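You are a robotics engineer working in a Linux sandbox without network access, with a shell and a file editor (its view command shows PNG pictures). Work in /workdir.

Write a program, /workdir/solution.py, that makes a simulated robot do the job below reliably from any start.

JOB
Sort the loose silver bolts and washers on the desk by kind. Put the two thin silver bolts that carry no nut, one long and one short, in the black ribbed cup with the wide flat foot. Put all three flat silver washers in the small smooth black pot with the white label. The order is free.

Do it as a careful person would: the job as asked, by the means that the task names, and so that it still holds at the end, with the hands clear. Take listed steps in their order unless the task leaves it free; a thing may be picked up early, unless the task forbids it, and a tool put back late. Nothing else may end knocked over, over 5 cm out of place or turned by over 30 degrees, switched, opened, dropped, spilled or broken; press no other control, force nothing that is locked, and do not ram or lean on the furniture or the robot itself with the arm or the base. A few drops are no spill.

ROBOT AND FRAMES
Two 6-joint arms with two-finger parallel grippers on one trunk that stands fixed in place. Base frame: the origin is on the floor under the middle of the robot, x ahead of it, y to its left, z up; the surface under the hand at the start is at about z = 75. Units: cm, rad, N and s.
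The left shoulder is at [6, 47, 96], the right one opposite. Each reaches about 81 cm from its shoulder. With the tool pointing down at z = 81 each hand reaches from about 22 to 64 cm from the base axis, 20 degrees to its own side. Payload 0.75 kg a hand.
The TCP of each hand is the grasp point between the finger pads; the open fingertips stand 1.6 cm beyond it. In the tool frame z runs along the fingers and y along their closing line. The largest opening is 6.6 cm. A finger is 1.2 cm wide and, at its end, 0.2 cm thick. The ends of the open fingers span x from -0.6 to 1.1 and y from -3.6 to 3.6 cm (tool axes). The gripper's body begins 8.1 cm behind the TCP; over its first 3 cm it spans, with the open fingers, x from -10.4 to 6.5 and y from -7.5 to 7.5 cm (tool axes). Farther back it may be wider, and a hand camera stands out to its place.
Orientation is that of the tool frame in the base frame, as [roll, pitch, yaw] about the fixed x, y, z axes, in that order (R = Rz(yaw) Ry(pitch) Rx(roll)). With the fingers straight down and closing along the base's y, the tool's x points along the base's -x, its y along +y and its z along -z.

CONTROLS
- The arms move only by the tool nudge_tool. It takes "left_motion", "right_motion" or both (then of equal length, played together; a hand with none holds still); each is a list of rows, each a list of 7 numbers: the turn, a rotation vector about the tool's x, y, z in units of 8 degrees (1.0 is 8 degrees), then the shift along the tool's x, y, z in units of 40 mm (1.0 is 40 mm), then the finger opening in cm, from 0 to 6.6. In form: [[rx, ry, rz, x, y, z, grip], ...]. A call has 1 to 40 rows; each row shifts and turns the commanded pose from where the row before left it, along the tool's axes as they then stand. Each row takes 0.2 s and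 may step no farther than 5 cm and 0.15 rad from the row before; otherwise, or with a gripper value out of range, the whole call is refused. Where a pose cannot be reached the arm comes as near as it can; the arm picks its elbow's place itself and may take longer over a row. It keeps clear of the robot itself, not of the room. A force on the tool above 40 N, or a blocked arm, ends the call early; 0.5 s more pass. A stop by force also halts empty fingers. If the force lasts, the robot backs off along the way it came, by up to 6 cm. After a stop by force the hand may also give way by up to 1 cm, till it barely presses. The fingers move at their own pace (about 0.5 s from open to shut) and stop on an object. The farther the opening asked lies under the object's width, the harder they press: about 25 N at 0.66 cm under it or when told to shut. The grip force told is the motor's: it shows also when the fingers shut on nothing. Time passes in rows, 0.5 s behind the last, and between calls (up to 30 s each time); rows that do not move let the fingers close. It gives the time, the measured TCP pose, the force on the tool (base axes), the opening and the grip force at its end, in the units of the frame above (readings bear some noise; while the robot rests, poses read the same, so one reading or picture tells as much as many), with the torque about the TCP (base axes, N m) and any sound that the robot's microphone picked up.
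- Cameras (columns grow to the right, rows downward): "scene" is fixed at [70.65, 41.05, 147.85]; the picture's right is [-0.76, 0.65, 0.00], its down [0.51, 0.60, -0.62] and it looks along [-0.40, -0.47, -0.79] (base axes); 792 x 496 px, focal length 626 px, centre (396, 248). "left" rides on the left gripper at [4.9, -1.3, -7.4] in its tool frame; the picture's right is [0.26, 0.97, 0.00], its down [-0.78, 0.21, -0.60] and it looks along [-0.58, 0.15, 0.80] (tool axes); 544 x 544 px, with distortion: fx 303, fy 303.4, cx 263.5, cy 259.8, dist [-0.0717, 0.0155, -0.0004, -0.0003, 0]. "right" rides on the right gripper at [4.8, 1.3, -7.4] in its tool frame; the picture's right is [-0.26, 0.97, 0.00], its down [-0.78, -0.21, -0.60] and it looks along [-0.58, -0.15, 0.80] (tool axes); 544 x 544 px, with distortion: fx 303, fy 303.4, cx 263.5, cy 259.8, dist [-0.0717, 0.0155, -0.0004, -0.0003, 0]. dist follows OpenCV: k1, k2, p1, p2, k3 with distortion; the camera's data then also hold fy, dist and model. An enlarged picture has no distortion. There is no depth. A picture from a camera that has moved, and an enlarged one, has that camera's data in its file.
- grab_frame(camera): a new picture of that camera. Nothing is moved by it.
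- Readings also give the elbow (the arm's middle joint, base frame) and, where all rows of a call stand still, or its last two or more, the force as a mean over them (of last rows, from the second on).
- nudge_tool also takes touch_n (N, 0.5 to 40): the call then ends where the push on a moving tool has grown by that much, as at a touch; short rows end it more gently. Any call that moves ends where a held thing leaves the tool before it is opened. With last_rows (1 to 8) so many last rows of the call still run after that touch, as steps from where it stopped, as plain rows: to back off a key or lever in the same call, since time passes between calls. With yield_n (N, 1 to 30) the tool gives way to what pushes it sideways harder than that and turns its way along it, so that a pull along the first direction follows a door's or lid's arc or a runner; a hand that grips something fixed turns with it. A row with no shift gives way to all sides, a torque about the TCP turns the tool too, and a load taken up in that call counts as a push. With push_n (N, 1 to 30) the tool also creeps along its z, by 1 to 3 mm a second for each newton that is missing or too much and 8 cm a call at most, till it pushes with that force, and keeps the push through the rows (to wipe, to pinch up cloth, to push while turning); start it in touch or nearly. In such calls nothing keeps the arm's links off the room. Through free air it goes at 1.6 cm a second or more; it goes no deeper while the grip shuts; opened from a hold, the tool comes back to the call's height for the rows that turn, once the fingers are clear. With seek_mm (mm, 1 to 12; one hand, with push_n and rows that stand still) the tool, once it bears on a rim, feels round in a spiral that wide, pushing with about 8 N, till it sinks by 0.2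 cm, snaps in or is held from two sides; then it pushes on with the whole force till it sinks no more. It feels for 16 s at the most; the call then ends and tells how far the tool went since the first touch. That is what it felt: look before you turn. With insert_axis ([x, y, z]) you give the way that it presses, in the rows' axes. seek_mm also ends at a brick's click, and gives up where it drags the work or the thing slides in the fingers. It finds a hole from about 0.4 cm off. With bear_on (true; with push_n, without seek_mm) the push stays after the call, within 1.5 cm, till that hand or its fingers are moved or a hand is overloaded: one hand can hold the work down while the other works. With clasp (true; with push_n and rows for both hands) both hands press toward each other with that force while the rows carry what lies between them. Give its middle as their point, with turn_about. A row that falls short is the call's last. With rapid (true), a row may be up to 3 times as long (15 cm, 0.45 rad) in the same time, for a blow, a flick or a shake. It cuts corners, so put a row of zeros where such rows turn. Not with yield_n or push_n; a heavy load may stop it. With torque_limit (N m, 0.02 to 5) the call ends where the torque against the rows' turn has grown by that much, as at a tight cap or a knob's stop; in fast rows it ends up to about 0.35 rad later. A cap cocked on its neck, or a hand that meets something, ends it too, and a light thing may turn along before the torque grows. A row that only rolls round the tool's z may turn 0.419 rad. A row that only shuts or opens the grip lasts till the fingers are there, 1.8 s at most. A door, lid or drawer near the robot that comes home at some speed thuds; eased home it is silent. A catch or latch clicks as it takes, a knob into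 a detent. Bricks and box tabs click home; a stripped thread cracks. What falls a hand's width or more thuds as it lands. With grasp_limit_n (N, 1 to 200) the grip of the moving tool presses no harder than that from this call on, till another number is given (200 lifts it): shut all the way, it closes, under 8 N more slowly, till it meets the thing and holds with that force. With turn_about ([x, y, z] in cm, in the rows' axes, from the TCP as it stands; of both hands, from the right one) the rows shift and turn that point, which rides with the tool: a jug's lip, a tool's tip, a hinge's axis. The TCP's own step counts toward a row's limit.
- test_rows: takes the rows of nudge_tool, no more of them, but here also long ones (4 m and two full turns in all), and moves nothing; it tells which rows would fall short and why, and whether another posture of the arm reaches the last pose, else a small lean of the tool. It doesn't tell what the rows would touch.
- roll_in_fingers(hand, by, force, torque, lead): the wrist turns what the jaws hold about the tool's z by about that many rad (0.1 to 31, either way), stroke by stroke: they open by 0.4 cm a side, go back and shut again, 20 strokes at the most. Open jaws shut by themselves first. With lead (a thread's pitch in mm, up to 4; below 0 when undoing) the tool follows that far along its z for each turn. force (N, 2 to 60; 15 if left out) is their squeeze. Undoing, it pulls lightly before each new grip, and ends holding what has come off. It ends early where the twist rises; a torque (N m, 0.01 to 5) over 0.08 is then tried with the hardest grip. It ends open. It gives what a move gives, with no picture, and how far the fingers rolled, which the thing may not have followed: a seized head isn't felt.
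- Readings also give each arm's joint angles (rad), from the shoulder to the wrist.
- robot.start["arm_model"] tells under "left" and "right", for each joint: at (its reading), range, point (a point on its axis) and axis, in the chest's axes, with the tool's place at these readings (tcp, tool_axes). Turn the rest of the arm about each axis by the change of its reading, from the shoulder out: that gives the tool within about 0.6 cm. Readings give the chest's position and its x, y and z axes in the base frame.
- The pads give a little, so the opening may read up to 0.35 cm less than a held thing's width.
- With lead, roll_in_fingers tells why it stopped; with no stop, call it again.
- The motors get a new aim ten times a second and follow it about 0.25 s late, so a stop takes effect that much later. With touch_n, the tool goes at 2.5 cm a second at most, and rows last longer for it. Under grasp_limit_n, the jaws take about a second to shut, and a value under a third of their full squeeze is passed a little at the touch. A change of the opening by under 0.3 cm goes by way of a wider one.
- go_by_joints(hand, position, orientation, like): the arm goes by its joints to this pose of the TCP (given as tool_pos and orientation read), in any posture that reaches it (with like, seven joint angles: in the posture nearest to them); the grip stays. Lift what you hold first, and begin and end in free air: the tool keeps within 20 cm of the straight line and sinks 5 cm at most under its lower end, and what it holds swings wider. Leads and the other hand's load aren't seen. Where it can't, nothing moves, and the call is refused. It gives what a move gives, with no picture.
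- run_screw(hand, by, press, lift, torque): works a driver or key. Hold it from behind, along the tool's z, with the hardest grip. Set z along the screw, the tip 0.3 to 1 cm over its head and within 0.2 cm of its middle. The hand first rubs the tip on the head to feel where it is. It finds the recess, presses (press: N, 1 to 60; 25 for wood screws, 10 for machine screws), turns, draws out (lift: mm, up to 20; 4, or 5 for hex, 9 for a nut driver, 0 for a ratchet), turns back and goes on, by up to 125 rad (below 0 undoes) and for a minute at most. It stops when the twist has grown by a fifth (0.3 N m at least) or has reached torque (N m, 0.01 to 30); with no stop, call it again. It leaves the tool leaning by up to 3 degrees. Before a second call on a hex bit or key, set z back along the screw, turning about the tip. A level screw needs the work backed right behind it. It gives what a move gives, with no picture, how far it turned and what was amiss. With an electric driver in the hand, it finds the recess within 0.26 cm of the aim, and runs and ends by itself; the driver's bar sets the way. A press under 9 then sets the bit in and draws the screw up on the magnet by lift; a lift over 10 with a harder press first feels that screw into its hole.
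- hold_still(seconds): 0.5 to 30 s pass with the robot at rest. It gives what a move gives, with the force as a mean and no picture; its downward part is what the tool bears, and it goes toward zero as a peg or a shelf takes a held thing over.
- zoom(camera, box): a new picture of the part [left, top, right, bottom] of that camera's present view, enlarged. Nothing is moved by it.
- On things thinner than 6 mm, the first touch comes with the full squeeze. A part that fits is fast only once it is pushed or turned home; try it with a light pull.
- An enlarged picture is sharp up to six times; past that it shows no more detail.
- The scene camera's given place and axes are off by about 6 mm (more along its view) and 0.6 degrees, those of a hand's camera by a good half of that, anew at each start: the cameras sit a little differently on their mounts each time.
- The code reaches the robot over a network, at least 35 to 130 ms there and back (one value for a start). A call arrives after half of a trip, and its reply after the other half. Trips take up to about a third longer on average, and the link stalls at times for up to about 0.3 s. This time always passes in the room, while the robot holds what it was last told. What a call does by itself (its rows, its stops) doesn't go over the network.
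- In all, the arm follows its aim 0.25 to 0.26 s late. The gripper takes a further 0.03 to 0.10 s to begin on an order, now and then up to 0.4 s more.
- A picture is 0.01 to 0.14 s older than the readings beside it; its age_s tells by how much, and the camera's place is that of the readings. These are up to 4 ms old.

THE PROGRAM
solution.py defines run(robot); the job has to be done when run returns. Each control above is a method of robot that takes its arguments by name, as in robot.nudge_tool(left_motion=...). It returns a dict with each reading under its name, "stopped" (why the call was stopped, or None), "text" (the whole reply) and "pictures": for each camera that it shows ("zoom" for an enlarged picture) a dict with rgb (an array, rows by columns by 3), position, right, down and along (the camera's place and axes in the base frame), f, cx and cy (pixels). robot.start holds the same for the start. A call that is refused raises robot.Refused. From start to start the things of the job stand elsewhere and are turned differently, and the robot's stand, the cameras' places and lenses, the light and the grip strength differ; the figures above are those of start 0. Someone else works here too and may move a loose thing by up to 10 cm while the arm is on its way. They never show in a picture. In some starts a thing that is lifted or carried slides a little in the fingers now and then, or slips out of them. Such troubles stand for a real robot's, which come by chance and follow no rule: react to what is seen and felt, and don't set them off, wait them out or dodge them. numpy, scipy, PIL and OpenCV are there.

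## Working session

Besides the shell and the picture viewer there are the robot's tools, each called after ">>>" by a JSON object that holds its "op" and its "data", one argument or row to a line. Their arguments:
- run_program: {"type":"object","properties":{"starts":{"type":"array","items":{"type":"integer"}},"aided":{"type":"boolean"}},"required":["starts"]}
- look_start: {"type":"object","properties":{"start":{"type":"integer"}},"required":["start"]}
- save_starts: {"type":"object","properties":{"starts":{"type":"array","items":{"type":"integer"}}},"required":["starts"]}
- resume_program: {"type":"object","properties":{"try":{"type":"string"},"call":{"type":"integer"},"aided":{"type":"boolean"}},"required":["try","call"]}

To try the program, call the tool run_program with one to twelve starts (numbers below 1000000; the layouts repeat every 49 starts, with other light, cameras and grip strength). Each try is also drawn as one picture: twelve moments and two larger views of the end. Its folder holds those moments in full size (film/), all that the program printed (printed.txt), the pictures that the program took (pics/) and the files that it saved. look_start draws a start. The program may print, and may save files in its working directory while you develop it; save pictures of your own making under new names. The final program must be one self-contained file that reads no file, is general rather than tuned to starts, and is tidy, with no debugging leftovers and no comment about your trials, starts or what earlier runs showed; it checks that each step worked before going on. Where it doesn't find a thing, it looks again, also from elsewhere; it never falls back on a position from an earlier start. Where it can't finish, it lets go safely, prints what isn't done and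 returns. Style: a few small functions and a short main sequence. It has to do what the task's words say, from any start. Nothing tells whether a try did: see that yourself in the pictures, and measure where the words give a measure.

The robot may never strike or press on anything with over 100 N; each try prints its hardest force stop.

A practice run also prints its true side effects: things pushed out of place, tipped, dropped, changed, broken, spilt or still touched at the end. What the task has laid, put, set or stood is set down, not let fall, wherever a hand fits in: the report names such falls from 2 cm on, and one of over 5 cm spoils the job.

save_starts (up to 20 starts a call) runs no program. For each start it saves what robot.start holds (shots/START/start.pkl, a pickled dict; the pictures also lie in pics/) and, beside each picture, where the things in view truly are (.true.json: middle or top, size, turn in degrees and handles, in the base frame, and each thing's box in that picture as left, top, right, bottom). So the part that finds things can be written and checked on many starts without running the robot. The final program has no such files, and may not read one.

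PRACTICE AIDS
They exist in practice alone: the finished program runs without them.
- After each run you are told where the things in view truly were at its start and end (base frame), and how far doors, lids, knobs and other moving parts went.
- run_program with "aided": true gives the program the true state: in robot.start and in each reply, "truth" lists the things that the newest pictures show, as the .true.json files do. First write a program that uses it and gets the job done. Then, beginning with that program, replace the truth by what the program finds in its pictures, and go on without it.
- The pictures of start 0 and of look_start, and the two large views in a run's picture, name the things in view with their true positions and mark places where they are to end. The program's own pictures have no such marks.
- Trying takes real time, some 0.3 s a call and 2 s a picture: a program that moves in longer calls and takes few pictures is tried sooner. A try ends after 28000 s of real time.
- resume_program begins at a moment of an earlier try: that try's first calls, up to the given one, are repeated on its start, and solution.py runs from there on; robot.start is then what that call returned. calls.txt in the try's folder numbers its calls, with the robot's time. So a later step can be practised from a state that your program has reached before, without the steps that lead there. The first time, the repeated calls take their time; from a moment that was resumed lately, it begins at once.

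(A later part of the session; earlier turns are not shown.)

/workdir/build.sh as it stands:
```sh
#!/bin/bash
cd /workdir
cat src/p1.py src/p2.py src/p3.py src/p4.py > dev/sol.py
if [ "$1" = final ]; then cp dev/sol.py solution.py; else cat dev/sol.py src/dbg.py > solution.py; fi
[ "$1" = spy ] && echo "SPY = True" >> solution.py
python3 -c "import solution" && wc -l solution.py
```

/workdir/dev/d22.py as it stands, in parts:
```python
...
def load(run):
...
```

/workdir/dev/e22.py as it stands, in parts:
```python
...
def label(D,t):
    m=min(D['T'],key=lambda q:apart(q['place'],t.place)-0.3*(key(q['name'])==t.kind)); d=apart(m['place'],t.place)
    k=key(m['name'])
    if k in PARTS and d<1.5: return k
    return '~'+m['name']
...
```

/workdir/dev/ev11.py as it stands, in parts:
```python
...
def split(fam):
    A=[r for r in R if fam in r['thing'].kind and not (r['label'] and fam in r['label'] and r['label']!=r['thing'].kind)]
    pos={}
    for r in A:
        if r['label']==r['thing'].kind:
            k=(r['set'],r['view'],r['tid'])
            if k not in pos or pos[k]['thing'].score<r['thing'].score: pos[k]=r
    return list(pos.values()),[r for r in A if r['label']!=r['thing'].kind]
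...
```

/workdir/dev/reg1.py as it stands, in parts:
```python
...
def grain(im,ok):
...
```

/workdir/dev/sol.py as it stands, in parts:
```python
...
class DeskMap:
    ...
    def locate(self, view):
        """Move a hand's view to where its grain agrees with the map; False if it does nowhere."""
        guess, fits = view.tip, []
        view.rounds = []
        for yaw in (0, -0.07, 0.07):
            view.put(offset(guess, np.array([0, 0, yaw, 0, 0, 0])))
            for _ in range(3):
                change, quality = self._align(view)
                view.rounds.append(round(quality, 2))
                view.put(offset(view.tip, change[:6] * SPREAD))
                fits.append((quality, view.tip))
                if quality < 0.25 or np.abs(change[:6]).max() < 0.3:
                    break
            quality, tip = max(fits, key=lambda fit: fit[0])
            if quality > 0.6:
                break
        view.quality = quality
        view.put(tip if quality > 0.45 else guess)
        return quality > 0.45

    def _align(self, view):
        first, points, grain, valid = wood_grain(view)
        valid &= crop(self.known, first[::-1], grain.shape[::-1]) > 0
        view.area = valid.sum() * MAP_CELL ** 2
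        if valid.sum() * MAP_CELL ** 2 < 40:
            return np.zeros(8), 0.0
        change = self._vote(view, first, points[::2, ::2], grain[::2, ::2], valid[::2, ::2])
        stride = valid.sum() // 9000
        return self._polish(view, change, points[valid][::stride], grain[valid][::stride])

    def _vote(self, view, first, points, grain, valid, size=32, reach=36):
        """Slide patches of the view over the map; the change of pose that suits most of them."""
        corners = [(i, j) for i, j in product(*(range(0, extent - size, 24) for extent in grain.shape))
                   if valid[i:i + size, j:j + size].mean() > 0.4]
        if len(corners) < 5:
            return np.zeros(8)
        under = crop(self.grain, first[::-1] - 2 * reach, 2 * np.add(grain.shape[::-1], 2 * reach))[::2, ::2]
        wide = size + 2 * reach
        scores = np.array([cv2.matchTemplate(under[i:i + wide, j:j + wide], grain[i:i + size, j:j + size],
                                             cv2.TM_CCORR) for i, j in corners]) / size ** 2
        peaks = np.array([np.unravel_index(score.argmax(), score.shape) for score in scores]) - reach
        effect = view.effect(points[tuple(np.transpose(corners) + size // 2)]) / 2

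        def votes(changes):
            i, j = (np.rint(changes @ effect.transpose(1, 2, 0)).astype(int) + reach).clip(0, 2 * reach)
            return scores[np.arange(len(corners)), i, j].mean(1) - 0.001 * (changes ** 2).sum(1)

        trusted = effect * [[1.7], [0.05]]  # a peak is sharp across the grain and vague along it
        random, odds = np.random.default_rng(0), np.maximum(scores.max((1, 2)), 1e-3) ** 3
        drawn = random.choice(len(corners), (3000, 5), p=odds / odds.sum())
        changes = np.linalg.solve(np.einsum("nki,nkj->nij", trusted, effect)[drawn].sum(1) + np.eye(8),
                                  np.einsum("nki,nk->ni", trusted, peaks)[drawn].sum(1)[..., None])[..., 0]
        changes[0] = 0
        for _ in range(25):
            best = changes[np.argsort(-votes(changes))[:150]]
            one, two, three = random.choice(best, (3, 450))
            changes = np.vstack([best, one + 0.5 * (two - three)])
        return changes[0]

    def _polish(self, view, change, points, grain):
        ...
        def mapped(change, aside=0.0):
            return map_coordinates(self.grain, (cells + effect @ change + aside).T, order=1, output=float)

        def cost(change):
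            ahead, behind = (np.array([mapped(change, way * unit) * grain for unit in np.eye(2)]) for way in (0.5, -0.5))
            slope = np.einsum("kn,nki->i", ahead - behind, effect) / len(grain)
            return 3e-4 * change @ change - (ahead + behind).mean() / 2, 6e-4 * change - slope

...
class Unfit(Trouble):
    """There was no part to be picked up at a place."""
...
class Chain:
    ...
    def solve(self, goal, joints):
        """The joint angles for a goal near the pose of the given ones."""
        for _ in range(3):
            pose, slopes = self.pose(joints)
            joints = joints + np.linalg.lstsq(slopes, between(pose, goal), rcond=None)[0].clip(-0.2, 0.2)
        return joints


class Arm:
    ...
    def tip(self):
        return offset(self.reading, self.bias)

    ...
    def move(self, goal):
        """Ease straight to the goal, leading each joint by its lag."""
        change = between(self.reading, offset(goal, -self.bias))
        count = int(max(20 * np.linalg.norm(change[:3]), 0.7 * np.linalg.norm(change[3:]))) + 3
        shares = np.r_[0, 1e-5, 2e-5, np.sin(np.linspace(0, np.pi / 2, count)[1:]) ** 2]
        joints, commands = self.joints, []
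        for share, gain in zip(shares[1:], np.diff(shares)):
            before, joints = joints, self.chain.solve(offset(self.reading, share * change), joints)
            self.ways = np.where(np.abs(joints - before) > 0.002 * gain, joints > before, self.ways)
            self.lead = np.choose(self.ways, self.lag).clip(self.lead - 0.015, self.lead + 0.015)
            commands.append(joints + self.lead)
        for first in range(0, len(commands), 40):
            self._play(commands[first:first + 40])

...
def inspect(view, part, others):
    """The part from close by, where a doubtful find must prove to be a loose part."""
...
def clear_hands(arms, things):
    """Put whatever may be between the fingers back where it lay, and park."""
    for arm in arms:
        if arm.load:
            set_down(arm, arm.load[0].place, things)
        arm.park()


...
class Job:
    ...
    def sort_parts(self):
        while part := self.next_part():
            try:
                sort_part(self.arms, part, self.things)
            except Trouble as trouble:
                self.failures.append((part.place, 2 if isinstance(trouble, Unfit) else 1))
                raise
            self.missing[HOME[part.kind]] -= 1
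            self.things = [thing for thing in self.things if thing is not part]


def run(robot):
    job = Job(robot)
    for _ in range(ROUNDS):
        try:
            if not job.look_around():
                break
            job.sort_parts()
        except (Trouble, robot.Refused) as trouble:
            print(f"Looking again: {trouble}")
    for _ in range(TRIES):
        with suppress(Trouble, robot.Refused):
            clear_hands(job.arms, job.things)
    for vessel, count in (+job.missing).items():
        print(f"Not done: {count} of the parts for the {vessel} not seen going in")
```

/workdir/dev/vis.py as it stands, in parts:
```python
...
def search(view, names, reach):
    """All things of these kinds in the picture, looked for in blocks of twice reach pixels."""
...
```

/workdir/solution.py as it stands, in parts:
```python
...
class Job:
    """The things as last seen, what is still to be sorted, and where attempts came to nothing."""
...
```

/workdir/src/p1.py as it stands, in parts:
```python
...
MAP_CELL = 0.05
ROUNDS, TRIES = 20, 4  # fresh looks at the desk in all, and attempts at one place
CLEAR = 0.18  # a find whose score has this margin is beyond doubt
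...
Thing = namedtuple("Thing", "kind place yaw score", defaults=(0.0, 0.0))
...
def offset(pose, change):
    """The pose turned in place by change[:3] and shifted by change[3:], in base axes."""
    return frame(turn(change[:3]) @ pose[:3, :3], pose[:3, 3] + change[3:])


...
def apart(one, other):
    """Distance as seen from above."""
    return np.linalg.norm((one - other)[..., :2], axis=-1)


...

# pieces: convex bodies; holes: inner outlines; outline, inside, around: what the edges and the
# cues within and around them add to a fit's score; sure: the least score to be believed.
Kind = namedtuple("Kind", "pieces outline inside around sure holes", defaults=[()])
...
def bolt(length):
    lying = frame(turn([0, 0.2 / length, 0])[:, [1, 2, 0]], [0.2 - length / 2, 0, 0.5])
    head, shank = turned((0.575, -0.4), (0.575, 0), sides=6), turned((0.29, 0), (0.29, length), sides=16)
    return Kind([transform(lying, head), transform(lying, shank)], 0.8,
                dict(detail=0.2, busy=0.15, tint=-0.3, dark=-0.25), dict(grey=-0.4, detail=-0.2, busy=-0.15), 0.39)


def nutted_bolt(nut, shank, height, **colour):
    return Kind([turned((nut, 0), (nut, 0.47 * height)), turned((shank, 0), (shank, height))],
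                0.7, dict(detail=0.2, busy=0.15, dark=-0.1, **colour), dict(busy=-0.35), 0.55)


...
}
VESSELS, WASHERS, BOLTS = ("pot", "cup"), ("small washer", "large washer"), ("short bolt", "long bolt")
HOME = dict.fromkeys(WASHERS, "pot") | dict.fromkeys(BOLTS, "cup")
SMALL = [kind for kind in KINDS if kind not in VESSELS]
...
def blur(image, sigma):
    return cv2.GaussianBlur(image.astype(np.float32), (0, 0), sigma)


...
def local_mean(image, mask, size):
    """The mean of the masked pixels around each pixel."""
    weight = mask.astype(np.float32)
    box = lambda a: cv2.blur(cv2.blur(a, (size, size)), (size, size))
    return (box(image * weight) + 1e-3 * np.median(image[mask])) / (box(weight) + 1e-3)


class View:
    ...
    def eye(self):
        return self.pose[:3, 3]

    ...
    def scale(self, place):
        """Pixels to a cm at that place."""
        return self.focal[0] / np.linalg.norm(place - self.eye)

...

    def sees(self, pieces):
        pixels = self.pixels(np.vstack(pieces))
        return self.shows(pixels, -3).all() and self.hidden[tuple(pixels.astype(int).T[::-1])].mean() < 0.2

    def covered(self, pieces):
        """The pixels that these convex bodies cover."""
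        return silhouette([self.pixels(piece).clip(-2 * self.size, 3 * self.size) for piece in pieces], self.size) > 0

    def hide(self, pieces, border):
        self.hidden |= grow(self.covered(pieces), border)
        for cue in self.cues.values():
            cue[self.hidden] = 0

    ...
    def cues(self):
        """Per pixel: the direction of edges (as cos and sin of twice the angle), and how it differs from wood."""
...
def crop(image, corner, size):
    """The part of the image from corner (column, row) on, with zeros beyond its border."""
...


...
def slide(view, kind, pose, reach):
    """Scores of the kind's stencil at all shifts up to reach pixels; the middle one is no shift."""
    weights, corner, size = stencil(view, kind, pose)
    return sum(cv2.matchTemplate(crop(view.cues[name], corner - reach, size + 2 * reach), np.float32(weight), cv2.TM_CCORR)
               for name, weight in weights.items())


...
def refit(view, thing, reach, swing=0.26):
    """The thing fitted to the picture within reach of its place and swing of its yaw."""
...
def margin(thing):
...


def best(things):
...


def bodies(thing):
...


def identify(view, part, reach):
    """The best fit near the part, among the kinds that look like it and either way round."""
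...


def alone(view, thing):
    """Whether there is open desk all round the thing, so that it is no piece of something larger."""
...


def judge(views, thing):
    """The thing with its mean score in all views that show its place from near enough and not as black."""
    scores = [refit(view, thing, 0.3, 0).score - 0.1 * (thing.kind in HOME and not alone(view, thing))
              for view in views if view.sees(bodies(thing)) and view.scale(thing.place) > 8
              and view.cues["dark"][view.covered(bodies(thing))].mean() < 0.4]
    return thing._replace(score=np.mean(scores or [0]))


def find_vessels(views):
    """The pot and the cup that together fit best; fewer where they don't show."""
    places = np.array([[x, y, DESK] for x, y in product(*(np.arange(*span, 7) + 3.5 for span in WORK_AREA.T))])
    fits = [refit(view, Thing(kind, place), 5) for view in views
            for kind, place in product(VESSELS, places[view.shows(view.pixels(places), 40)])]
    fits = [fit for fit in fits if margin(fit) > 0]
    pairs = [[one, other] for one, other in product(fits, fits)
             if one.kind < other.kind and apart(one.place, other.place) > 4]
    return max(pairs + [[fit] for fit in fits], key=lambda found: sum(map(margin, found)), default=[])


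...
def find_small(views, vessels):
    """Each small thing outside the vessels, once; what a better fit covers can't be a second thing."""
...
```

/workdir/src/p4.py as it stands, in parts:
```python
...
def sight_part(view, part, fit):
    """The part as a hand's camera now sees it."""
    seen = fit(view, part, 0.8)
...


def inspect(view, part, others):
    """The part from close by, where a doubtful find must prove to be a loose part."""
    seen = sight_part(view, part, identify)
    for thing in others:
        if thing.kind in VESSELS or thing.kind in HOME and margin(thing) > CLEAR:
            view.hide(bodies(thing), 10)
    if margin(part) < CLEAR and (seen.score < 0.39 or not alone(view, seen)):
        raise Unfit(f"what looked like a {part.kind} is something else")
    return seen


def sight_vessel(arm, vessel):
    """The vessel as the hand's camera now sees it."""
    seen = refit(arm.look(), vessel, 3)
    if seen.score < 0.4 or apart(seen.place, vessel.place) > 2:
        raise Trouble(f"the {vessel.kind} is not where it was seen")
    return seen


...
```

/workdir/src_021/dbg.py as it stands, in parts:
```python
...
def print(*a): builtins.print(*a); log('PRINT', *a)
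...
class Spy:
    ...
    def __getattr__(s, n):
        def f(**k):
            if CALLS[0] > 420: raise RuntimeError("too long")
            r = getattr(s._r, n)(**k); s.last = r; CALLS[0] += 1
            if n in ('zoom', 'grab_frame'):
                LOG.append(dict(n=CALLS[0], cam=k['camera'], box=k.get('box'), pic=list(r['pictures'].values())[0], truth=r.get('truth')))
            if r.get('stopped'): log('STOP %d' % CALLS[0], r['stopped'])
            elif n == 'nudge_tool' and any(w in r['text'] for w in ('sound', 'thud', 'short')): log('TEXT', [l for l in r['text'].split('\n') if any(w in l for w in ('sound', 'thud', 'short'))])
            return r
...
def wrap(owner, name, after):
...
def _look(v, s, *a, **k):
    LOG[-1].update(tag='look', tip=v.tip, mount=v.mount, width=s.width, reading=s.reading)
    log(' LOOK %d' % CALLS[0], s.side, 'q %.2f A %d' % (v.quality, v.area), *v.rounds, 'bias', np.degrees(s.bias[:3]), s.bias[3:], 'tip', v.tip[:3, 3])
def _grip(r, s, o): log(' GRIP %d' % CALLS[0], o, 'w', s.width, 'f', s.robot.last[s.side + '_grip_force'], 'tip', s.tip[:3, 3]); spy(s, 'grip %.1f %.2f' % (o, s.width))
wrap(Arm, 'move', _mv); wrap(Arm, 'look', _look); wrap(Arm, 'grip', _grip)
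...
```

```bash
cd /workdir && python3 - <<'E'
def sub(f,a,b):
    s=open(f).read(); assert s.count(a)==1,(f,a,s.count(a)); open(f,'w').write(s.replace(a,b))
p='src/p1.py'
s=open(p).read()
a=s.index('def judge('); b=s.index('def find_vessels(')
s=s[:a]+'''def judge(views, thing):
    """The thing with its mean score in the views that show it; a black bolt doesn't count."""
    pieces, darkest = bodies(thing), 0.38 if thing.kind in BOLTS else 0.8
    scores = [refit(view, thing, 0.3, 0).score - 0.1 * (thing.kind in HOME and not alone(view, thing))
              for view in views if view.sees(pieces) and view.scale(thing.place) > 8
              and view.cues["dark"][view.covered(pieces)].mean() < darkest]
    return thing._replace(score=np.mean(scores or [0]))


'''+s[b:]
open(p,'w').write(s)
E
./build.sh; cat > dev/i22.py <<'E'
from d22 import *
from e22 import label
def ab(t): return '%s %.2f'%(''.join(w[0] for w in t.kind.split()),t.score)
def work(run):
    out=run[5:]
    for mode in 'sh':
        D=load(run); t0=time.time()
        F=find_small(D['tiles']+(D['hand'] if mode=='h' else []),D['ves'])
        good=[f for f in F if f.kind in HOME and not label(D,f).startswith('~')]
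        bad=[f for f in F if f.kind in HOME and label(D,f).startswith('~')]
        out+='\n  %s %.0fs %d: %s | BAD %s | %s'%(mode,time.time()-t0,len(good),', '.join(map(ab,good)),', '.join(ab(f)+label(D,f)[:12]+str(f.place[:2].round()) for f in bad),', '.join(ab(f) for f in F if f.kind not in HOME))
    out+='\n  c '
    for v,c in D['close']:
        s=identify(v,c,0.8)
        try: inspect(v,c._replace(score=0.45),[t for t in D['ves']+F if apart(t.place,c.place)>1.5]); r='OK'
        except Unfit as e: r='no'
        out+='%s %s %s %s; '%(label(D,c)[:9],ab(s),'' if alone(v,s) else 'att',r)
    print(out,flush=True)
if __name__=='__main__':
    from multiprocessing import Pool
    cv2.setNumThreads(1)
    Pool(2).map(work,sorted(glob.glob('runs/%s*'%sys.argv[1])),1)
E
time OMP_NUM_THREADS=1 python3 dev/i22.py 022
```

```text
< truncated: earlier output is in /tmp/bash_jobs.1000/efee365a42e4/stdout >
 lb 0.72 | BAD  | tp 0.99, tp 0.79, sr 0.56
  c large was lw 0.56  OK; short bol sb 0.52  OK; long bolt lb 0.72  OK; ~vented c lb -0.02 att no; small was sw 0.73  OK; small was sw 0.65  OK; ~yellow b sb 0.24  no; ~big silv sb 0.44  OK; ~medium s sb 0.25 att no; 
022_start153
  s 35s 5: sw 0.88, sw 0.87, lb 0.81, lw 0.63, lb 0.47 | BAD  | tp 0.85, tp 0.82, sr 0.66
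  h 75s 5: sw 0.88, sw 0.86, lb 0.75, lw 0.61, sb 0.57 | BAD  | tp 0.87, tp 0.78, sr 0.63
  c short bol sb 0.61  OK; long bolt lb 0.67  OK; large was lw 0.54  OK; small was sw 0.74  OK; small was sw 0.79  OK; ~yellow b sb 0.20  no; ~big silv sb 0.46  OK; ~medium s sb 0.23 att no; 
022_start165
  s 22s 5: lw 0.86, sw 0.84, sw 0.82, lb 0.73, sb 0.71 | BAD  | tp 0.96, sr 0.56
  h 55s 5: sw 0.87, sw 0.85, lb 0.73, lw 0.72, sb 0.62 | BAD  | tp 0.96, sr 0.52
  c short bol sb 0.56  OK; long bolt lb 0.63  OK; large was lw 0.53  OK; small was sw 0.78  OK; small was sw 0.75  OK; ~yellow b sb 0.21  no; ~medium s lb 0.24 att no; 
022_start159
  s 21s 5: sw 0.88, sw 0.84, lw 0.72, lb 0.65, sb 0.46 | BAD  | tp 0.85, tp 0.71, sr 0.47
  h 67s 5: sw 0.90, sw 0.83, lb 0.75, lw 0.71, sb 0.46 | BAD  | tp 0.88, tp 0.76, sr 0.63
  c short bol sb 0.59  OK; large was lw 0.67  OK; long bolt lb 0.79  OK; small was sw 0.78  OK; small was sw 0.80  OK; ~yellow b sb 0.18  no; ~big silv sb 0.50  OK; ~medium s sb 0.20 att no; ~medium s lb 0.39 att no; ~medium s lb 0.34 att no; 
022_start198
  s 28s 5: sw 0.93, sw 0.93, lw 0.85, lb 0.71, sb 0.53 | BAD  | tp 0.81, tp 0.80, sr 0.60
  h 71s 5: sw 0.88, lw 0.86, sw 0.85, lb 0.74, sb 0.55 | BAD  | tp 0.88, tp 0.80, sr 0.58
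  c short bol sb 0.56  OK; long bolt lb 0.64  OK; small was sw 0.73  OK; small was sw 0.72  OK; ~yellow b sb 0.11  no; ~yellow b sb 0.21  no; ~big silv lb 0.50  OK; ~medium s sb 0.16 att no; ~big silv lb 0.28  no; ~cross sc lb 0.40 att no; ~cross sc lb 0.39 att no; 
022_start17
  s 37s 5: sw 0.89, lw 0.89, sw 0.89, lb 0.71, sb 0.70 | BAD  | tp 0.83, tp 0.76, sr 0.66
  h 76s 5: sw 0.88, sw 0.80, lw 0.79, lb 0.76, sb 0.73 | BAD lb 0.44~cross screw[ 72. -21.], lb 0.39~cross screw[ 72. -27.] | tp 0.84, tp 0.83, sr 0.55
  c short bol sb 0.73  OK; long bolt lb 0.59  OK; small was sw 0.72  OK; large was lw 0.59  OK; small was sw 0.76  OK; ~yellow b sb 0.26  no; ~big silv sb 0.50  OK; ~medium s sb 0.15 att no; ~medium s sb 0.28 att no; ~cross sc lb 0.43 att no; ~cross sc lb 0.36 att no; 
022_start200
  s 24s 5: sw 0.83, lw 0.83, sw 0.81, sb 0.69, lb 0.69 | BAD  | tp 0.88, tp 0.73
  h 61s 5: sw 0.86, sw 0.80, lw 0.78, sb 0.67, lb 0.65 | BAD  | tp 0.90, tp 0.74, sr 0.54
  c short bol sb 0.67  OK; large was lw 0.86  OK; long bolt lb 0.59  OK; ~vented c sb 0.53 att no; small was sw 0.90  OK; small was sw 0.88  OK; ~yellow b sb 0.22  no; ~big silv sb 0.46  OK; ~medium s sb 0.23 att no; ~big silv sb 0.19  no; ~medium s lb 0.30 att no; 
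022_start203
  s 29s 5: sw 0.95, sw 0.91, lw 0.91, lb 0.79, sb 0.67 | BAD  | tp 0.84, tp 0.73
  h 71s 5: sw 0.90, sw 0.81, lw 0.75, lb 0.75, sb 0.69 | BAD  | tp 0.87, tp 0.72
  c large was lw 0.56  OK; short bol sb 0.69  OK; long bolt lb 0.63  OK; small was sw 0.64  OK; small was sw 0.69  OK; ~yellow b sb 0.19  no; ~big silv sb 0.41  OK; ~medium s sb 0.20 att no; 
022_start204
  s 28s 4: sw 0.82, lw 0.81, sw 0.69, sb 0.63 | BAD lb 0.68~long six-mi[39. 25.] | tp 0.86, tp 0.82, sr 0.48
  h 69s 5: sw 0.85, lw 0.75, sb 0.74, sw 0.68, lb 0.68 | BAD  | tp 0.92, tp 0.83, sr 0.54
  c short bol sb 0.58  OK; large was lw 0.59  OK; ~long six lb 0.60  OK; small was sw 0.71  OK; ~six-mill sb 0.16  no; small was sw 0.77  OK; ~yellow b sb 0.23  no; ~yellow b sb 0.37  no; ~big silv sb 0.51  OK; ~medium s sb 0.38 att no; 
022_start214
  s 29s 5: lw 0.90, sw 0.86, sw 0.86, sb 0.80, lb 0.76 | BAD  | 
  h 71s 5: sw 0.85, sw 0.84, lb 0.75, sb 0.65, lw 0.63 | BAD  | tp 0.80
  c short bol sb 0.53  OK; long bolt lb 0.62  OK; large was lw 0.46  OK; small was sw 0.54  OK; small was sw 0.57  OK; ~yellow b sb 0.37  no; ~medium s lb 0.15 att no; 
Still running in the background as job /tmp/bash_jobs.1000/efee365a42e4 (pid 6785).
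```

```bash
tail -8 /tmp/bash_jobs.1000/efee365a42e4/stdout; cd /workdir; grep -h "SIGHT.*\(bolt\|washer\)" runs/018_*/dbg.txt runs/020_*/dbg.txt runs/021_*/dbg.txt | python3 -c "
import sys,re,numpy as np
d=[np.linalg.norm(np.array(re.search(r'moved \[(.*)\]',l)[1].split(),float)) for l in sys.stdin]
print(len(d),np.round(sorted(d)[-25:],2))"
```

```text
022_start51
  s 22s 5: sw 0.91, sw 0.88, lb 0.69, lw 0.59, sb 0.41 | BAD  | tp 0.80, tp 0.69
  h 70s 5: sw 0.87, sw 0.82, lb 0.73, lw 0.63, sb 0.43 | BAD lb 0.40~cross screw[ 72. -28.] | tp 0.82, tp 0.69
  c short bol sb 0.56  OK; long bolt lb 0.59  OK; small was sw 0.87  OK; small was sw 0.86  OK; ~yellow b sb 0.19  no; ~big silv sb 0.45  OK; ~medium s lb 0.14 att no; ~cross sc lb 0.43 att no; ~cross sc lb 0.33 att no; 
022_start215
  s 34s 5: sw 0.89, lw 0.84, sw 0.81, lb 0.72, sb 0.61 | BAD  | tp 0.81, tp 0.77, sr 0.49
  h 81s 5: sw 0.87, sw 0.81, lw 0.80, lb 0.72, sb 0.66 | BAD lb 0.50~cross screw[ 71. -22.] | tp 0.85, tp 0.77, sr 0.51
  c long bolt lb 0.68  OK; small was sw 0.86  OK; large was lw 0.87  OK; short bol sb 0.66  OK; small was sw 0.88  OK; ~yellow b sb 0.17  no; ~big silv sb 0.45  OK; ~medium s sb 0.17 att no; ~cross sc lb 0.40 att no; 
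279 [0.35 0.35 0.36 0.36 0.36 0.36 0.37 0.37 0.37 0.38 0.38 0.38 0.38 0.43
 0.43 0.43 0.44 0.44 0.48 0.49 0.5  0.51 0.64 0.85 1.  ]
```

```bash
cd /workdir && cat > dev/j22.py <<'E'
from d22 import *
from e22 import label
def work(run):
    D=load(run); out=[]
    for v,c in D['close']:
        s=identify(v,c,0.8)
        if s.score>0.35: out.append((label(D,c),s.score,max(refit(v,Thing(k,s.place),2).score for k in ('thin post','thick post'))))
    return out
if __name__=='__main__':
    from multiprocessing import Pool
    cv2.setNumThreads(1)
    R=sum(Pool(2).map(work,sorted(glob.glob('runs/022*')),1),[])
    for n in sorted(set(r[0] for r in R)): print(n,' '.join('%.2f/%.2f'%r[1:] for r in R if r[0]==n))
E
time OMP_NUM_THREADS=1 python3 dev/j22.py
```

```text
large washer 0.56/0.39 0.54/0.44 0.67/0.52 0.53/0.53 0.59/0.51 0.86/0.50 0.56/0.43 0.59/0.55 0.46/0.62 0.87/0.59
long bolt 0.72/0.45 0.67/0.43 0.79/0.41 0.63/0.39 0.59/0.42 0.64/0.39 0.59/0.42 0.63/0.43 0.62/0.41 0.68/0.43 0.59/0.46
short bolt 0.52/0.49 0.61/0.35 0.59/0.43 0.56/0.55 0.73/0.54 0.56/0.54 0.67/0.53 0.69/0.54 0.58/0.64 0.53/0.49 0.66/0.47 0.56/0.50
small washer 0.73/0.42 0.65/0.47 0.74/0.50 0.79/0.51 0.78/0.49 0.80/0.50 0.78/0.50 0.75/0.49 0.72/0.41 0.76/0.47 0.73/0.52 0.72/0.52 0.90/0.50 0.88/0.48 0.64/0.46 0.69/0.46 0.71/0.46 0.77/0.51 0.54/0.51 0.57/0.55 0.86/0.44 0.88/0.44 0.87/0.53 0.86/0.54
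~big silver bolt 0.44/0.71 0.46/0.74 0.50/0.75 0.50/0.73 0.50/0.72 0.46/0.71 0.41/0.72 0.51/0.77 0.45/0.75 0.45/0.72
~cross screwdriver 0.43/0.18 0.36/0.38 0.40/0.13 0.39/0.34 0.40/0.19 0.43/0.22
~long six-millimetre bolt 0.60/0.47
~medium spanner 0.39/0.29 0.38/0.58
~vented controller lid 0.53/0.25
~yellow bolt 0.37/0.97 0.37/0.86
real	0m28.539s
user	0m51.315s
sys	0m0.861s
```

```bash
cd /workdir && python3 - <<'E'
p='src/p4.py'
s=open(p).read()
a=s.index('def inspect('); b=s.index('def sight_vessel(')
s=s[:a]+'''def inspect(view, part, others):
    """The part from close by; a doubtful find must lie alone there and be no upright bolt."""
    seen = sight_part(view, part, identify)
    if margin(part) < CLEAR:
        post = best(refit(view, Thing(kind, seen.place), 2) for kind in POSTS)
        view.hide([piece for thing in others if margin(thing) > 0.1 for piece in bodies(thing)], 10)
        if seen.score < max(0.39, post.score - 0.18) or not alone(view, seen):
            raise Unfit(f"what looked like a {part.kind} is something else")
    return seen


'''+s[b:]
open(p,'w').write(s)
p='src/p1.py'
s=open(p).read()
a='''VESSELS, WASHERS, BOLTS = ("pot", "cup"), ("small washer", "large washer"), ("short bolt", "long bolt")
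'''
assert a in s
s=s.replace(a,'''WASHERS, BOLTS = ("small washer", "large washer"), ("short bolt", "long bolt")
VESSELS, POSTS = ("pot", "cup"), ("thin post", "thick post")
''')
open(p,'w').write(s)
E
./build.sh
```

```text
1081 solution.py
```

>>> {"op": "run_program", "data": {
  "starts": [17,51],
  "aided": true
}}

```text
start 17: the program ran to its end; ended at 681 s after 300 calls; force stops 0; side effects: none; picture: runs/023_start17/film.png
truly, at the start (base frame, cm): long six-millimetre bolt middle [37.7, 9.8, 75.4], turned -99.0 degrees; ribbed end cap middle [44.4, 7.5, 76.2], turned 112.0 degrees; short six-millimetre bolt middle [32.6, 1.7, 75.4], turned -23.0 degrees; eight-millimetre washer middle [32.2, -3.5, 75.1], turned -106.0 degrees; small black pot middle [47.9, -3.7, 76.7], turned -114.0 degrees; six-millimetre washer middle [31.2, -16.8, 75.1], turned 107.0 degrees; six-millimetre washer middle [41.8, -25.3, 75.1], turned 143.0 degrees; yellow bolt middle [46.5, -29.0, 76.8], turned -78.0 degrees; yellow nut middle [46.5, -29.0, 76.4], turned -78.0 degrees; vented controller lid middle [50.9, 27.8, 78.4], turned -61.0 degrees; black controller box middle [51.6, 28.1, 76.6], turned -69.0 degrees; big silver bolt middle [50.0, -35.0, 77.1], turned -78.0 degrees; big silver nut middle [50.0, -35.0, 76.5], turned -78.0 degrees; medium spanner middle [58.0, -22.0, 75.4], turned -28.0 degrees; green circuit board middle [58.0, -45.0, 76.0], turned -82.0 degrees
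truly, at the end (base frame, cm): long six-millimetre bolt middle [43.9, 7.3, 75.8], turned -39.0 degrees; ribbed end cap middle [44.4, 7.6, 76.2], turned 111.0 degrees; short six-millimetre bolt middle [45.2, 8.2, 75.8], turned -58.0 degrees; eight-millimetre washer middle [48.2, -3.2, 75.7], turned -60.0 degrees; small black pot middle [47.9, -3.6, 76.7], turned -114.0 degrees; six-millimetre washer middle [48.3, -3.1, 75.8], turned 151.0 degrees; yellow bolt middle [46.5, -29.0, 76.8], turned -78.0 degrees; yellow nut middle [46.5, -29.0, 76.4], turned -78.0 degrees; controller power button middle [47.8, 31.0, 76.8], slid to -0.0 (shut 0.0, open 0.2); vented controller lid middle [50.9, 27.8, 78.4], turned -61.0 degrees
truly, parts that move: controller power button slides from 0 (shut) to 2 (open) mm: -0 at the start, -0 to -0 on the way, -0 at the end; touch pad slides from 0 (shut) to 1 (open) mm: -0 at the start, -0 to -0 on the way, -0 at the end
Looking again: the right arm stopped in row 6 (right hand): the held thing left the tool; the commanded pose is now the measured one
Looking again: the right arm stopped in row 9 (right hand): the held thing left the tool; the commanded pose is now the measured one

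start 51: the program ran to its end; ended at 429 s after 214 calls; force stops 0; side effects: none; picture: runs/023_start51/film.png
truly, at the start (base frame, cm): long six-millimetre bolt middle [41.8, 11.2, 75.4], turned 10.0 degrees; ribbed end cap middle [49.1, 4.2, 76.2], turned 176.0 degrees; short six-millimetre bolt middle [22.5, 7.6, 75.4], turned -128.0 degrees; eight-millimetre washer middle [21.6, 2.5, 75.1], turned -142.0 degrees; small black pot middle [42.9, -19.1, 76.7], turned 109.0 degrees; six-millimetre washer middle [32.2, -1.0, 75.1], turned -102.0 degrees; six-millimetre washer middle [36.5, -11.8, 75.1], turned -96.0 degrees; yellow bolt middle [46.5, -29.0, 76.8], turned -78.0 degrees; yellow nut middle [46.5, -29.0, 76.4], turned -78.0 degrees; big silver bolt middle [50.0, -35.0, 77.1], turned -78.0 degrees; big silver nut middle [50.0, -35.0, 76.5], turned -78.0 degrees; medium spanner middle [58.0, -22.0, 75.4], turned -28.0 degrees; green circuit board middle [58.0, -45.0, 76.0], turned -82.0 degrees; vented controller lid middle [50.9, 27.8, 78.4], turned -61.0 degrees; cross screwdriver middle [72.0, -20.0, 76.5], turned -90.0 degrees; black controller box middle [51.6, 28.1, 76.6], turned -69.0 degrees
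truly, at the end (base frame, cm): long six-millimetre bolt middle [49.2, 4.4, 75.8], turned -58.0 degrees; ribbed end cap middle [49.1, 4.2, 76.2], turned 176.0 degrees; short six-millimetre bolt middle [48.5, 2.7, 75.8], turned -23.0 degrees; eight-millimetre washer middle [42.9, -19.1, 75.8], turned -96.0 degrees; small black pot middle [42.9, -19.1, 76.7], turned 109.0 degrees; yellow bolt middle [46.5, -29.0, 76.8], turned -78.0 degrees; yellow nut middle [46.5, -29.0, 76.4], turned -78.0 degrees; vented controller lid middle [50.9, 27.8, 78.4], turned -61.0 degrees; black controller box middle [51.6, 28.1, 76.6], turned -69.0 degrees
Looking again: the right arm stopped in row 7 (right hand): the held thing left the tool; the commanded pose is now the measured one
```

```bash
cd /workdir && cat > src/exp7.py <<'E'

_survey = survey
def survey(robot, desk, hand_views):
    r = _survey(robot, desk, hand_views)
    return r if hand_views else [t for t in r if not (t.kind in BOLTS and t.place[0] < 35)]
_init = Job.__init__
def _i(s, robot):
    _init(s, robot); s.missing = Counter(pot=4, cup=3); CALLS[0] = -300
Job.__init__ = _i
E
./build.sh && cat src/exp7.py >> solution.py
```

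```text
1081 solution.py
```

>>> {"op": "run_program", "data": {
  "starts": [215,159,149,200],
  "aided": true
}}

```text
start 215: the program ran to its end; ended at 610 s after 270 calls; force stops 0; side effects: none; picture: runs/024_start215/film.png
truly, at the start (base frame, cm): long six-millimetre bolt middle [36.7, 18.4, 75.4], turned 103.0 degrees; ribbed end cap middle [43.9, 15.1, 76.2], turned 85.0 degrees; short six-millimetre bolt middle [34.5, -1.3, 75.4], turned 65.0 degrees; eight-millimetre washer middle [32.4, -4.8, 75.1], turned -92.0 degrees; small black pot middle [45.1, -9.3, 76.7], turned 81.0 degrees; six-millimetre washer middle [27.1, -11.2, 75.1], turned 40.0 degrees; six-millimetre washer middle [41.2, -25.8, 75.1], turned -51.0 degrees; vented controller lid middle [50.9, 27.8, 78.4], turned -61.0 degrees; black controller box middle [51.6, 28.1, 76.6], turned -69.0 degrees; yellow bolt middle [46.5, -29.0, 76.8], turned -78.0 degrees; yellow nut middle [46.5, -29.0, 76.4], turned -78.0 degrees; big silver bolt middle [50.0, -35.0, 77.1], turned -78.0 degrees; big silver nut middle [50.0, -35.0, 76.5], turned -78.0 degrees; medium spanner middle [58.0, -22.0, 75.4], turned -28.0 degrees
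truly, at the end (base frame, cm): long six-millimetre bolt middle [44.8, 16.0, 75.8], turned 146.0 degrees; ribbed end cap middle [43.9, 15.1, 76.2], turned 85.0 degrees; short six-millimetre bolt middle [44.4, 14.6, 75.8], turned 138.0 degrees; eight-millimetre washer middle [45.2, -9.2, 75.7], turned -62.0 degrees; small black pot middle [45.1, -9.3, 76.7], turned 81.0 degrees; six-millimetre washer middle [45.2, -9.4, 75.8], turned 91.0 degrees; yellow bolt middle [46.5, -29.0, 76.8], turned -78.0 degrees; yellow nut middle [46.5, -29.0, 76.4], turned -78.0 degrees; controller power button middle [47.8, 31.0, 76.8], slid to -0.0 (shut 0.0, open 0.2); vented controller lid middle [50.9, 27.8, 78.4], turned -61.0 degrees; black controller box middle [51.6, 28.1, 76.6], turned -69.0 degrees
truly, parts that move: controller power button slides from 0 (shut) to 2 (open) mm: -0 at the start, -0 to -0 on the way, -0 at the end; touch pad slides from 0 (shut) to 1 (open) mm: -0 at the start, -0 to -0 on the way, -0 at the end
Not done: 1 of the parts for the pot not seen going in
Not done: 1 of the parts for the cup not seen going in

start 159: the program ran to its end; ended at 607 s after 269 calls; force stops 0; side effects: none; picture: runs/024_start159/film.png
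truly, at the start (base frame, cm): long six-millimetre bolt middle [38.8, 16.0, 75.4], turned -7.0 degrees; ribbed end cap middle [61.4, 13.4, 76.2], turned -24.0 degrees; short six-millimetre bolt middle [23.3, 11.4, 75.4], turned -82.0 degrees; eight-millimetre washer middle [30.5, 6.8, 75.1], turned 43.0 degrees; small black pot middle [47.7, 3.0, 76.7], turned -134.0 degrees; six-millimetre washer middle [31.5, -10.3, 75.1], turned 144.0 degrees; six-millimetre washer middle [42.6, -16.6, 75.1], turned -122.0 degrees; yellow bolt middle [51.5, -19.0, 76.8], turned -78.0 degrees; yellow nut middle [51.5, -19.0, 76.4], turned -78.0 degrees; big silver bolt middle [55.0, -25.0, 77.1], turned -78.0 degrees; big silver nut middle [55.0, -25.0, 76.5], turned -78.0 degrees; medium spanner middle [63.0, -12.0, 75.4], turned -28.0 degrees; green circuit board middle [63.0, -35.0, 76.0], turned -82.0 degrees; cross screwdriver middle [77.0, -10.0, 76.5], turned -90.0 degrees; soldering iron middle [64.4, -46.5, 79.3], turned -90.0 degrees
truly, at the end (base frame, cm): long six-millimetre bolt middle [61.5, 13.8, 75.8], turned -34.0 degrees; ribbed end cap middle [61.4, 13.4, 76.2], turned -24.0 degrees; short six-millimetre bolt middle [61.3, 12.5, 75.8], turned -30.0 degrees; eight-millimetre washer middle [48.4, 2.9, 75.7], turned -7.0 degrees; small black pot middle [47.8, 3.2, 76.7], turned -134.0 degrees; six-millimetre washer middle [48.3, 4.0, 75.6], turned -176.0 degrees; yellow bolt middle [51.5, -19.0, 76.8], turned -78.0 degrees; yellow nut middle [51.5, -19.0, 76.4], turned -78.0 degrees
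truly, parts that move: touch pad slides from 0 (shut) to 1 (open) mm: -0 at the start, -0 to -0 on the way, -0 at the end; ctrl key slides from 0 (shut) to 1 (open) mm: -0 at the start, -0 to -0 on the way, -0 at the end
Not done: 1 of the parts for the pot not seen going in
Not done: 1 of the parts for the cup not seen going in

start 149: the program ran to its end; ended at 628 s after 290 calls; force stops 0; side effects: none; picture: runs/024_start149/film.png
truly, at the start (base frame, cm): long six-millimetre bolt middle [41.8, 11.2, 75.4], turned 10.0 degrees; ribbed end cap middle [49.1, 4.2, 76.2], turned 176.0 degrees; short six-millimetre bolt middle [22.5, 7.6, 75.4], turned -128.0 degrees; eight-millimetre washer middle [21.6, 2.5, 75.1], turned -142.0 degrees; small black pot middle [42.9, -19.1, 76.7], turned 109.0 degrees; six-millimetre washer middle [32.2, -1.0, 75.1], turned -102.0 degrees; six-millimetre washer middle [36.5, -11.8, 75.1], turned -96.0 degrees; vented controller lid middle [50.9, 27.8, 78.4], turned -61.0 degrees; black controller box middle [51.6, 28.1, 76.6], turned -69.0 degrees; yellow bolt middle [46.5, -29.0, 76.8], turned -78.0 degrees; yellow nut middle [46.5, -29.0, 76.4], turned -78.0 degrees; medium spanner middle [58.0, -22.0, 75.4], turned -28.0 degrees
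truly, at the end (base frame, cm): long six-millimetre bolt middle [48.2, 4.7, 75.8], turned -48.0 degrees; ribbed end cap middle [49.0, 4.3, 76.2], turned 176.0 degrees; short six-millimetre bolt middle [49.9, 4.5, 75.8], turned -43.0 degrees; eight-millimetre washer middle [42.7, -19.1, 75.8], turned -94.0 degrees; small black pot middle [42.9, -19.1, 76.7], turned 109.0 degrees; yellow bolt middle [46.5, -29.0, 76.8], turned -78.0 degrees; yellow nut middle [46.5, -29.0, 76.4], turned -78.0 degrees; controller power button middle [47.8, 31.0, 76.8], slid to -0.0 (shut 0.0, open 0.2); vented controller lid middle [50.9, 27.8, 78.4], turned -61.0 degrees; black controller box middle [51.6, 28.1, 76.6], turned -69.0 degrees
truly, parts that move: controller power button slides from 0 (shut) to 2 (open) mm: -0 at the start, -0 to -0 on the way, -0 at the end; touch pad slides from 0 (shut) to 1 (open) mm: -0 at the start, -0 to -0 on the way, -0 at the end
Not done: 1 of the parts for the pot not seen going in
Not done: 1 of the parts for the cup not seen going in

start 200: the program ran to its end; ended at 725 s after 328 calls; force stops 0; side effects: none; picture: runs/024_start200/film.png
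truly, at the start (base frame, cm): long six-millimetre bolt middle [35.2, 27.3, 75.4], turned -157.0 degrees; ribbed end cap middle [57.1, 14.8, 76.2], turned -20.0 degrees; short six-millimetre bolt middle [27.6, 10.1, 75.4], turned 133.0 degrees; eight-millimetre washer middle [32.8, 4.1, 75.1], turned 57.0 degrees; small black pot middle [48.2, -17.6, 76.7], turned 153.0 degrees; six-millimetre washer middle [27.0, -11.8, 75.1], turned -15.0 degrees; six-millimetre washer middle [34.3, -19.3, 75.1], turned -155.0 degrees; yellow bolt middle [51.5, -24.0, 76.8], turned -78.0 degrees; yellow nut middle [51.5, -24.0, 76.4], turned -78.0 degrees; big silver bolt middle [55.0, -30.0, 77.1], turned -78.0 degrees; big silver nut middle [55.0, -30.0, 76.5], turned -78.0 degrees; vented controller lid middle [55.9, 32.8, 78.4], turned -61.0 degrees; medium spanner middle [63.0, -17.0, 75.4], turned -28.0 degrees
truly, at the end (base frame, cm): long six-millimetre bolt middle [57.4, 14.6, 75.8], turned 148.0 degrees; ribbed end cap middle [57.1, 14.8, 76.2], turned -20.0 degrees; short six-millimetre bolt middle [55.9, 13.6, 75.8], turned 139.0 degrees; small black pot middle [48.2, -17.7, 76.7], turned 153.0 degrees; six-millimetre washer middle [48.3, -17.7, 75.8], turned -133.0 degrees; yellow bolt middle [51.5, -24.0, 76.8], turned -78.0 degrees; yellow nut middle [51.5, -24.0, 76.4], turned -78.0 degrees
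Looking again: the right arm stopped in row 9 (right hand): the held thing left the tool; the commanded pose is now the measured one
Not done: 1 of the parts for the pot not seen going in
Not done: 1 of the parts for the cup not seen going in
```

```bash
cd /workdir && for r in runs/024_*; do echo "== $r"; grep -E "SURVEY|^   [a-z]" $r/dbg.txt | sed -E 's/ +/ /g; s/ 75\. ?\]/]/; s/\[ /[/' | awk '/SURVEY/{printf "\n  S%s:",$2; next} !/ (cup|pot|post|ring) /{printf "%s;", $0}' | sed -E 's/(small|large) washer/\1W/g; s/([0-9]+)\.[0-9]+ +(-?[0-9]+)\.[0-9]* *\]/\1,\2]/g'; echo; grep LOOK $r/dbg.txt | awk '{print $5}' | sort -n | head -5 | tr '\n' ' '; grep CPU $r/dbg.txt; grep TEXT $r/dbg.txt | head -3; done; awk 'length>120{print FILENAME": "FNR": "length}' src/p[1-4].py; python3 -m pyflakes dev/sol.py 2>&1 | head
```

```text
== runs/024_start149

  S-283: smallW [32,-0] 0 0.85 ; smallW [36,-11] 0 0.81 ; short bolt [22,8] -129 0.73 ; largeW [21,2] 0 0.73 ; long bolt [42,11] 10 0.73 ;
  S-152: short bolt [22,8] -129 0.73 ;
  S-105: short bolt [22,8] -133 0.58 ;
  S-57:
  S-10:
0.54 0.55 0.61 0.61 0.66 CPU 226.188644044
== runs/024_start159

  S-283: smallW [42,-15] 0 0.88 ; smallW [30,-9] 0 0.84 ; largeW [29,7] 0 0.72 ; long bolt [38,16] -181 0.65 ; short bolt [22,12] 122 0.46;
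  S-161: short bolt [22,12] 119 0.47;
  S-114: short bolt [22,12] -80 0.51;
  S-78:
  S-31:
0.59 0.60 0.60 0.61 0.61 CPU 237.834877062
== runs/024_start200

  S-283: smallW [29,-12] 0 0.83 ; largeW [34,3] 0 0.83 ; smallW [36,-19] 0 0.81 ; short bolt [29,9] 132 0.69 ; long bolt [37,26] -156 0.68;
  S-208: largeW [44,-10] 0 0.83 ; smallW [36,-19] 0 0.82 ; short bolt [29,9] 132 0.69 ; long bolt [37,26] -156 0.68;
  S-106: short bolt [29,9] 132 0.69;
  S-59: short bolt [29,9] 134 0.71 ;
  S-19:
  S28:
0.54 0.56 0.57 0.59 0.59 CPU 277.709378602
== runs/024_start215

  S-283: smallW [40,-26] 0 0.89 ; largeW [31,-5] 0 0.85 ; smallW [26,-12] 0 0.81 ; long bolt [35,17] 104 0.71 ; short bolt [33,-2] 64 0.60 ;
  S-158: short bolt [33,-2] 65 0.60 ;
  S-111: short bolt [33,-2] 62 0.72 ;
  S-77:
  S-30:
0.53 0.54 0.63 0.64 0.69 CPU 239.921182475
src/p1.py: 267: 123
src/p2.py: 146: 121
python3.13: No module named pyflakes
```

```bash
cd /workdir && python3 - <<'E'
def sub(f,a,b):
    s=open(f).read(); assert s.count(a)==1,(f,a,s.count(a)); open(f,'w').write(s.replace(a,b))
p='src/p2.py'
sub(p,"        view.rounds = []\n","")
sub(p,"                view.rounds.append(round(quality, 2))\n","")
sub(p,"        view.quality = quality\n","")
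sub(p,"        view.area = valid.sum() * MAP_CELL ** 2\n","")
sub(p,'''            ahead, behind = (np.array([mapped(change, way * unit) * grain for unit in np.eye(2)]) for way in (0.5, -0.5))
''','''            ahead, behind = grain * [[mapped(change, way * unit) for unit in np.eye(2)] for way in (0.5, -0.5)]
''')
sub(p,'''product(*(range(0, extent - size, 24) for extent in grain.shape))''','''product(*(range(0, length - size, 24) for length in grain.shape))''')
sub(p,'''            best = changes[np.argsort(-votes(changes))[:150]]
            one, two, three = random.choice(best, (3, 450))
            changes = np.vstack([best, one + 0.5 * (two - three)])''','''            kept = changes[np.argsort(-votes(changes))[:150]]
            one, two, three = random.choice(kept, (3, 450))
            changes = np.vstack([kept, one + 0.5 * (two - three)])''')
p='src/p1.py'
sub(p,'''    return sum(cv2.matchTemplate(crop(view.cues[name], corner - reach, size + 2 * reach), np.float32(weight), cv2.TM_CCORR)
               for name, weight in weights.items())''','''    patches = {name: crop(view.cues[name], corner - reach, size + 2 * reach) for name in weights}
    return sum(cv2.matchTemplate(patches[name], np.float32(weights[name]), cv2.TM_CCORR) for name in weights)''')
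sub(p,'''    weight = mask.astype(np.float32)
    box = lambda a: cv2.blur(cv2.blur(a, (size, size)), (size, size))
    return (box(image * weight) + 1e-3 * np.median(image[mask])) / (box(weight) + 1e-3)''','''    total, weight = (cv2.blur(cv2.blur(np.float32(a), (size, size)), (size, size)) for a in (image * mask, mask))
    return (total + 1e-3 * np.median(image[mask])) / (weight + 1e-3)''')
sub(p,'''def nutted_bolt(nut, shank, height, **colour):
''','''def post(nut, shank, height, **colour):
    """A bolt that stands on its head and carries a nut."""
''')
s=open(p).read().replace("nutted_bolt(","post("); open(p,'w').write(s)
sub(p,'''# pieces: convex bodies; holes: inner outlines; outline, inside, around: what the edges and the
# cues within and around them add to a fit's score; sure: the least score to be believed.''','''# pieces: convex bodies; outline, inside, around: what the edges, and the cues within and around
# them, add to a fit's score; sure: the least score to be believed; holes: inner outlines.''')
sub(p,'''    def sees(self, pieces):
''','''    def sees(self, pieces):
        """Whether these bodies lie wholly in the picture and are hardly hidden."""
''')
p='src/p3.py'
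sub(p,'''        shares = np.r_[0, 1e-5, 2e-5, np.sin(np.linspace(0, np.pi / 2, count)[1:]) ** 2]
        joints, commands = self.joints, []
        for share, gain in zip(shares[1:], np.diff(shares)):
            before, joints = joints, self.chain.solve(offset(self.reading, share * change), joints)''','''        stages = np.r_[0, 1e-5, 2e-5, np.sin(np.linspace(0, np.pi / 2, count)[1:]) ** 2]
        joints, commands = self.joints, []
        for stage, gain in zip(stages[1:], np.diff(stages)):
            before, joints = joints, self.chain.solve(offset(self.reading, stage * change), joints)''')
p='src/p4.py'
sub(p,'''        post = best(refit(view, Thing(kind, seen.place), 2) for kind in POSTS)''','''        upright = best(refit(view, Thing(kind, seen.place), 2) for kind in POSTS)''')
sub(p,"post.score - 0.18","upright.score - 0.18")
sub(p,'''            self.things = [thing for thing in self.things if thing is not part]

''','''            self.things = [thing for thing in self.things if thing is not part]

    def finish(self):
        """Leave the hands empty and clear, and tell what is not done."""
        for _ in range(TRIES):
            with suppress(Trouble, self.robot.Refused):
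                clear_hands(self.arms, self.things)
                break
        for vessel, count in (+self.missing).items():
            print(f"Not done: {count} of the parts for the {vessel} not seen going in")

''')
sub(p,'''    for _ in range(TRIES):
        with suppress(Trouble, robot.Refused):
            clear_hands(job.arms, job.things)
    for vessel, count in (+job.missing).items():
        print(f"Not done: {count} of the parts for the {vessel} not seen going in")
''','''    job.finish()
''')
p='src/dbg.py'
sub(p,"'q %.2f A %d' % (v.quality, v.area), *v.rounds,","'q %.2f A 0' % max(QS), *np.round(QS, 2),")
sub(p,"'tip', v.tip[:3, 3])\n","'tip', v.tip[:3, 3]); QS.clear()\nQS = []; wrap(DeskMap, '_align', lambda r, *a: QS.append(r[1]))\n")
sub(p,"CALLS[0] > 420","CALLS[0] > 650")
E
./build.sh; awk 'length>120{print FILENAME": "FNR": "length}' src/p[1-4].py; python3 - <<'E'
import ast,re
s=open('/workdir/dev/sol.py').read()
t=ast.parse(s)
names={n.name for n in ast.walk(t) if isinstance(n,(ast.FunctionDef,ast.ClassDef))}|{n.id for n in ast.walk(t) if isinstance(n,ast.Name) and isinstance(n.ctx,ast.Store)}|{n.attr for n in ast.walk(t) if isinstance(n,ast.Attribute) and isinstance(n.ctx,ast.Store)}
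print([n for n in names if len(re.findall(r'\b'+n+r'\b',s))<2])
E
```

```text
1084 solution.py
['run']
```

>>> {"op": "run_program", "data": {
  "starts": [246],
  "aided": true
}}

```text
start 246: the program ran to its end; ended at 521 s after 252 calls; force stops 0; side effects: none; picture: runs/025_start246/film.png
truly, at the start (base frame, cm): long six-millimetre bolt middle [40.7, 20.2, 75.4], turned -109.0 degrees; ribbed end cap middle [54.4, 9.3, 76.2], turned -42.0 degrees; short six-millimetre bolt middle [27.2, 15.2, 75.4], turned -123.0 degrees; eight-millimetre washer middle [31.4, 0.4, 75.1], turned -93.0 degrees; small black pot middle [60.4, -9.5, 76.7], turned 152.0 degrees; six-millimetre washer middle [26.7, -12.7, 75.1], turned 55.0 degrees; six-millimetre washer middle [46.2, -20.8, 75.1], turned -59.0 degrees; vented controller lid middle [55.9, 27.8, 78.4], turned -61.0 degrees; black controller box middle [56.6, 28.1, 76.6], turned -69.0 degrees; short five-millimetre bolt middle [50.2, 49.1, 75.3], turned -50.0 degrees
truly, at the end (base frame, cm): long six-millimetre bolt middle [53.5, 9.2, 75.8], turned -53.0 degrees; ribbed end cap middle [54.4, 9.3, 76.2], turned -42.0 degrees; short six-millimetre bolt middle [54.9, 9.7, 75.8], turned -21.0 degrees; eight-millimetre washer middle [60.6, -10.0, 75.7], turned -74.0 degrees; small black pot middle [59.9, -10.3, 76.7], turned 150.0 degrees; six-millimetre washer middle [61.1, -10.1, 75.5], turned 78.0 degrees; six-millimetre washer middle [60.5, -10.1, 75.8], turned -40.0 degrees
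truly, parts that move: touch pad slides from 0 (shut) to 1 (open) mm: -0 at the start, -0 to -0 on the way, -0 at the end; space key slides from 0 (shut) to 1 (open) mm: -0 at the start, -0 to -0 on the way, -0 at the end
Looking again: the left hand fell short
Looking again: the right arm stopped in row 6 (right hand): the held thing left the tool; the commanded pose is now the measured one
```

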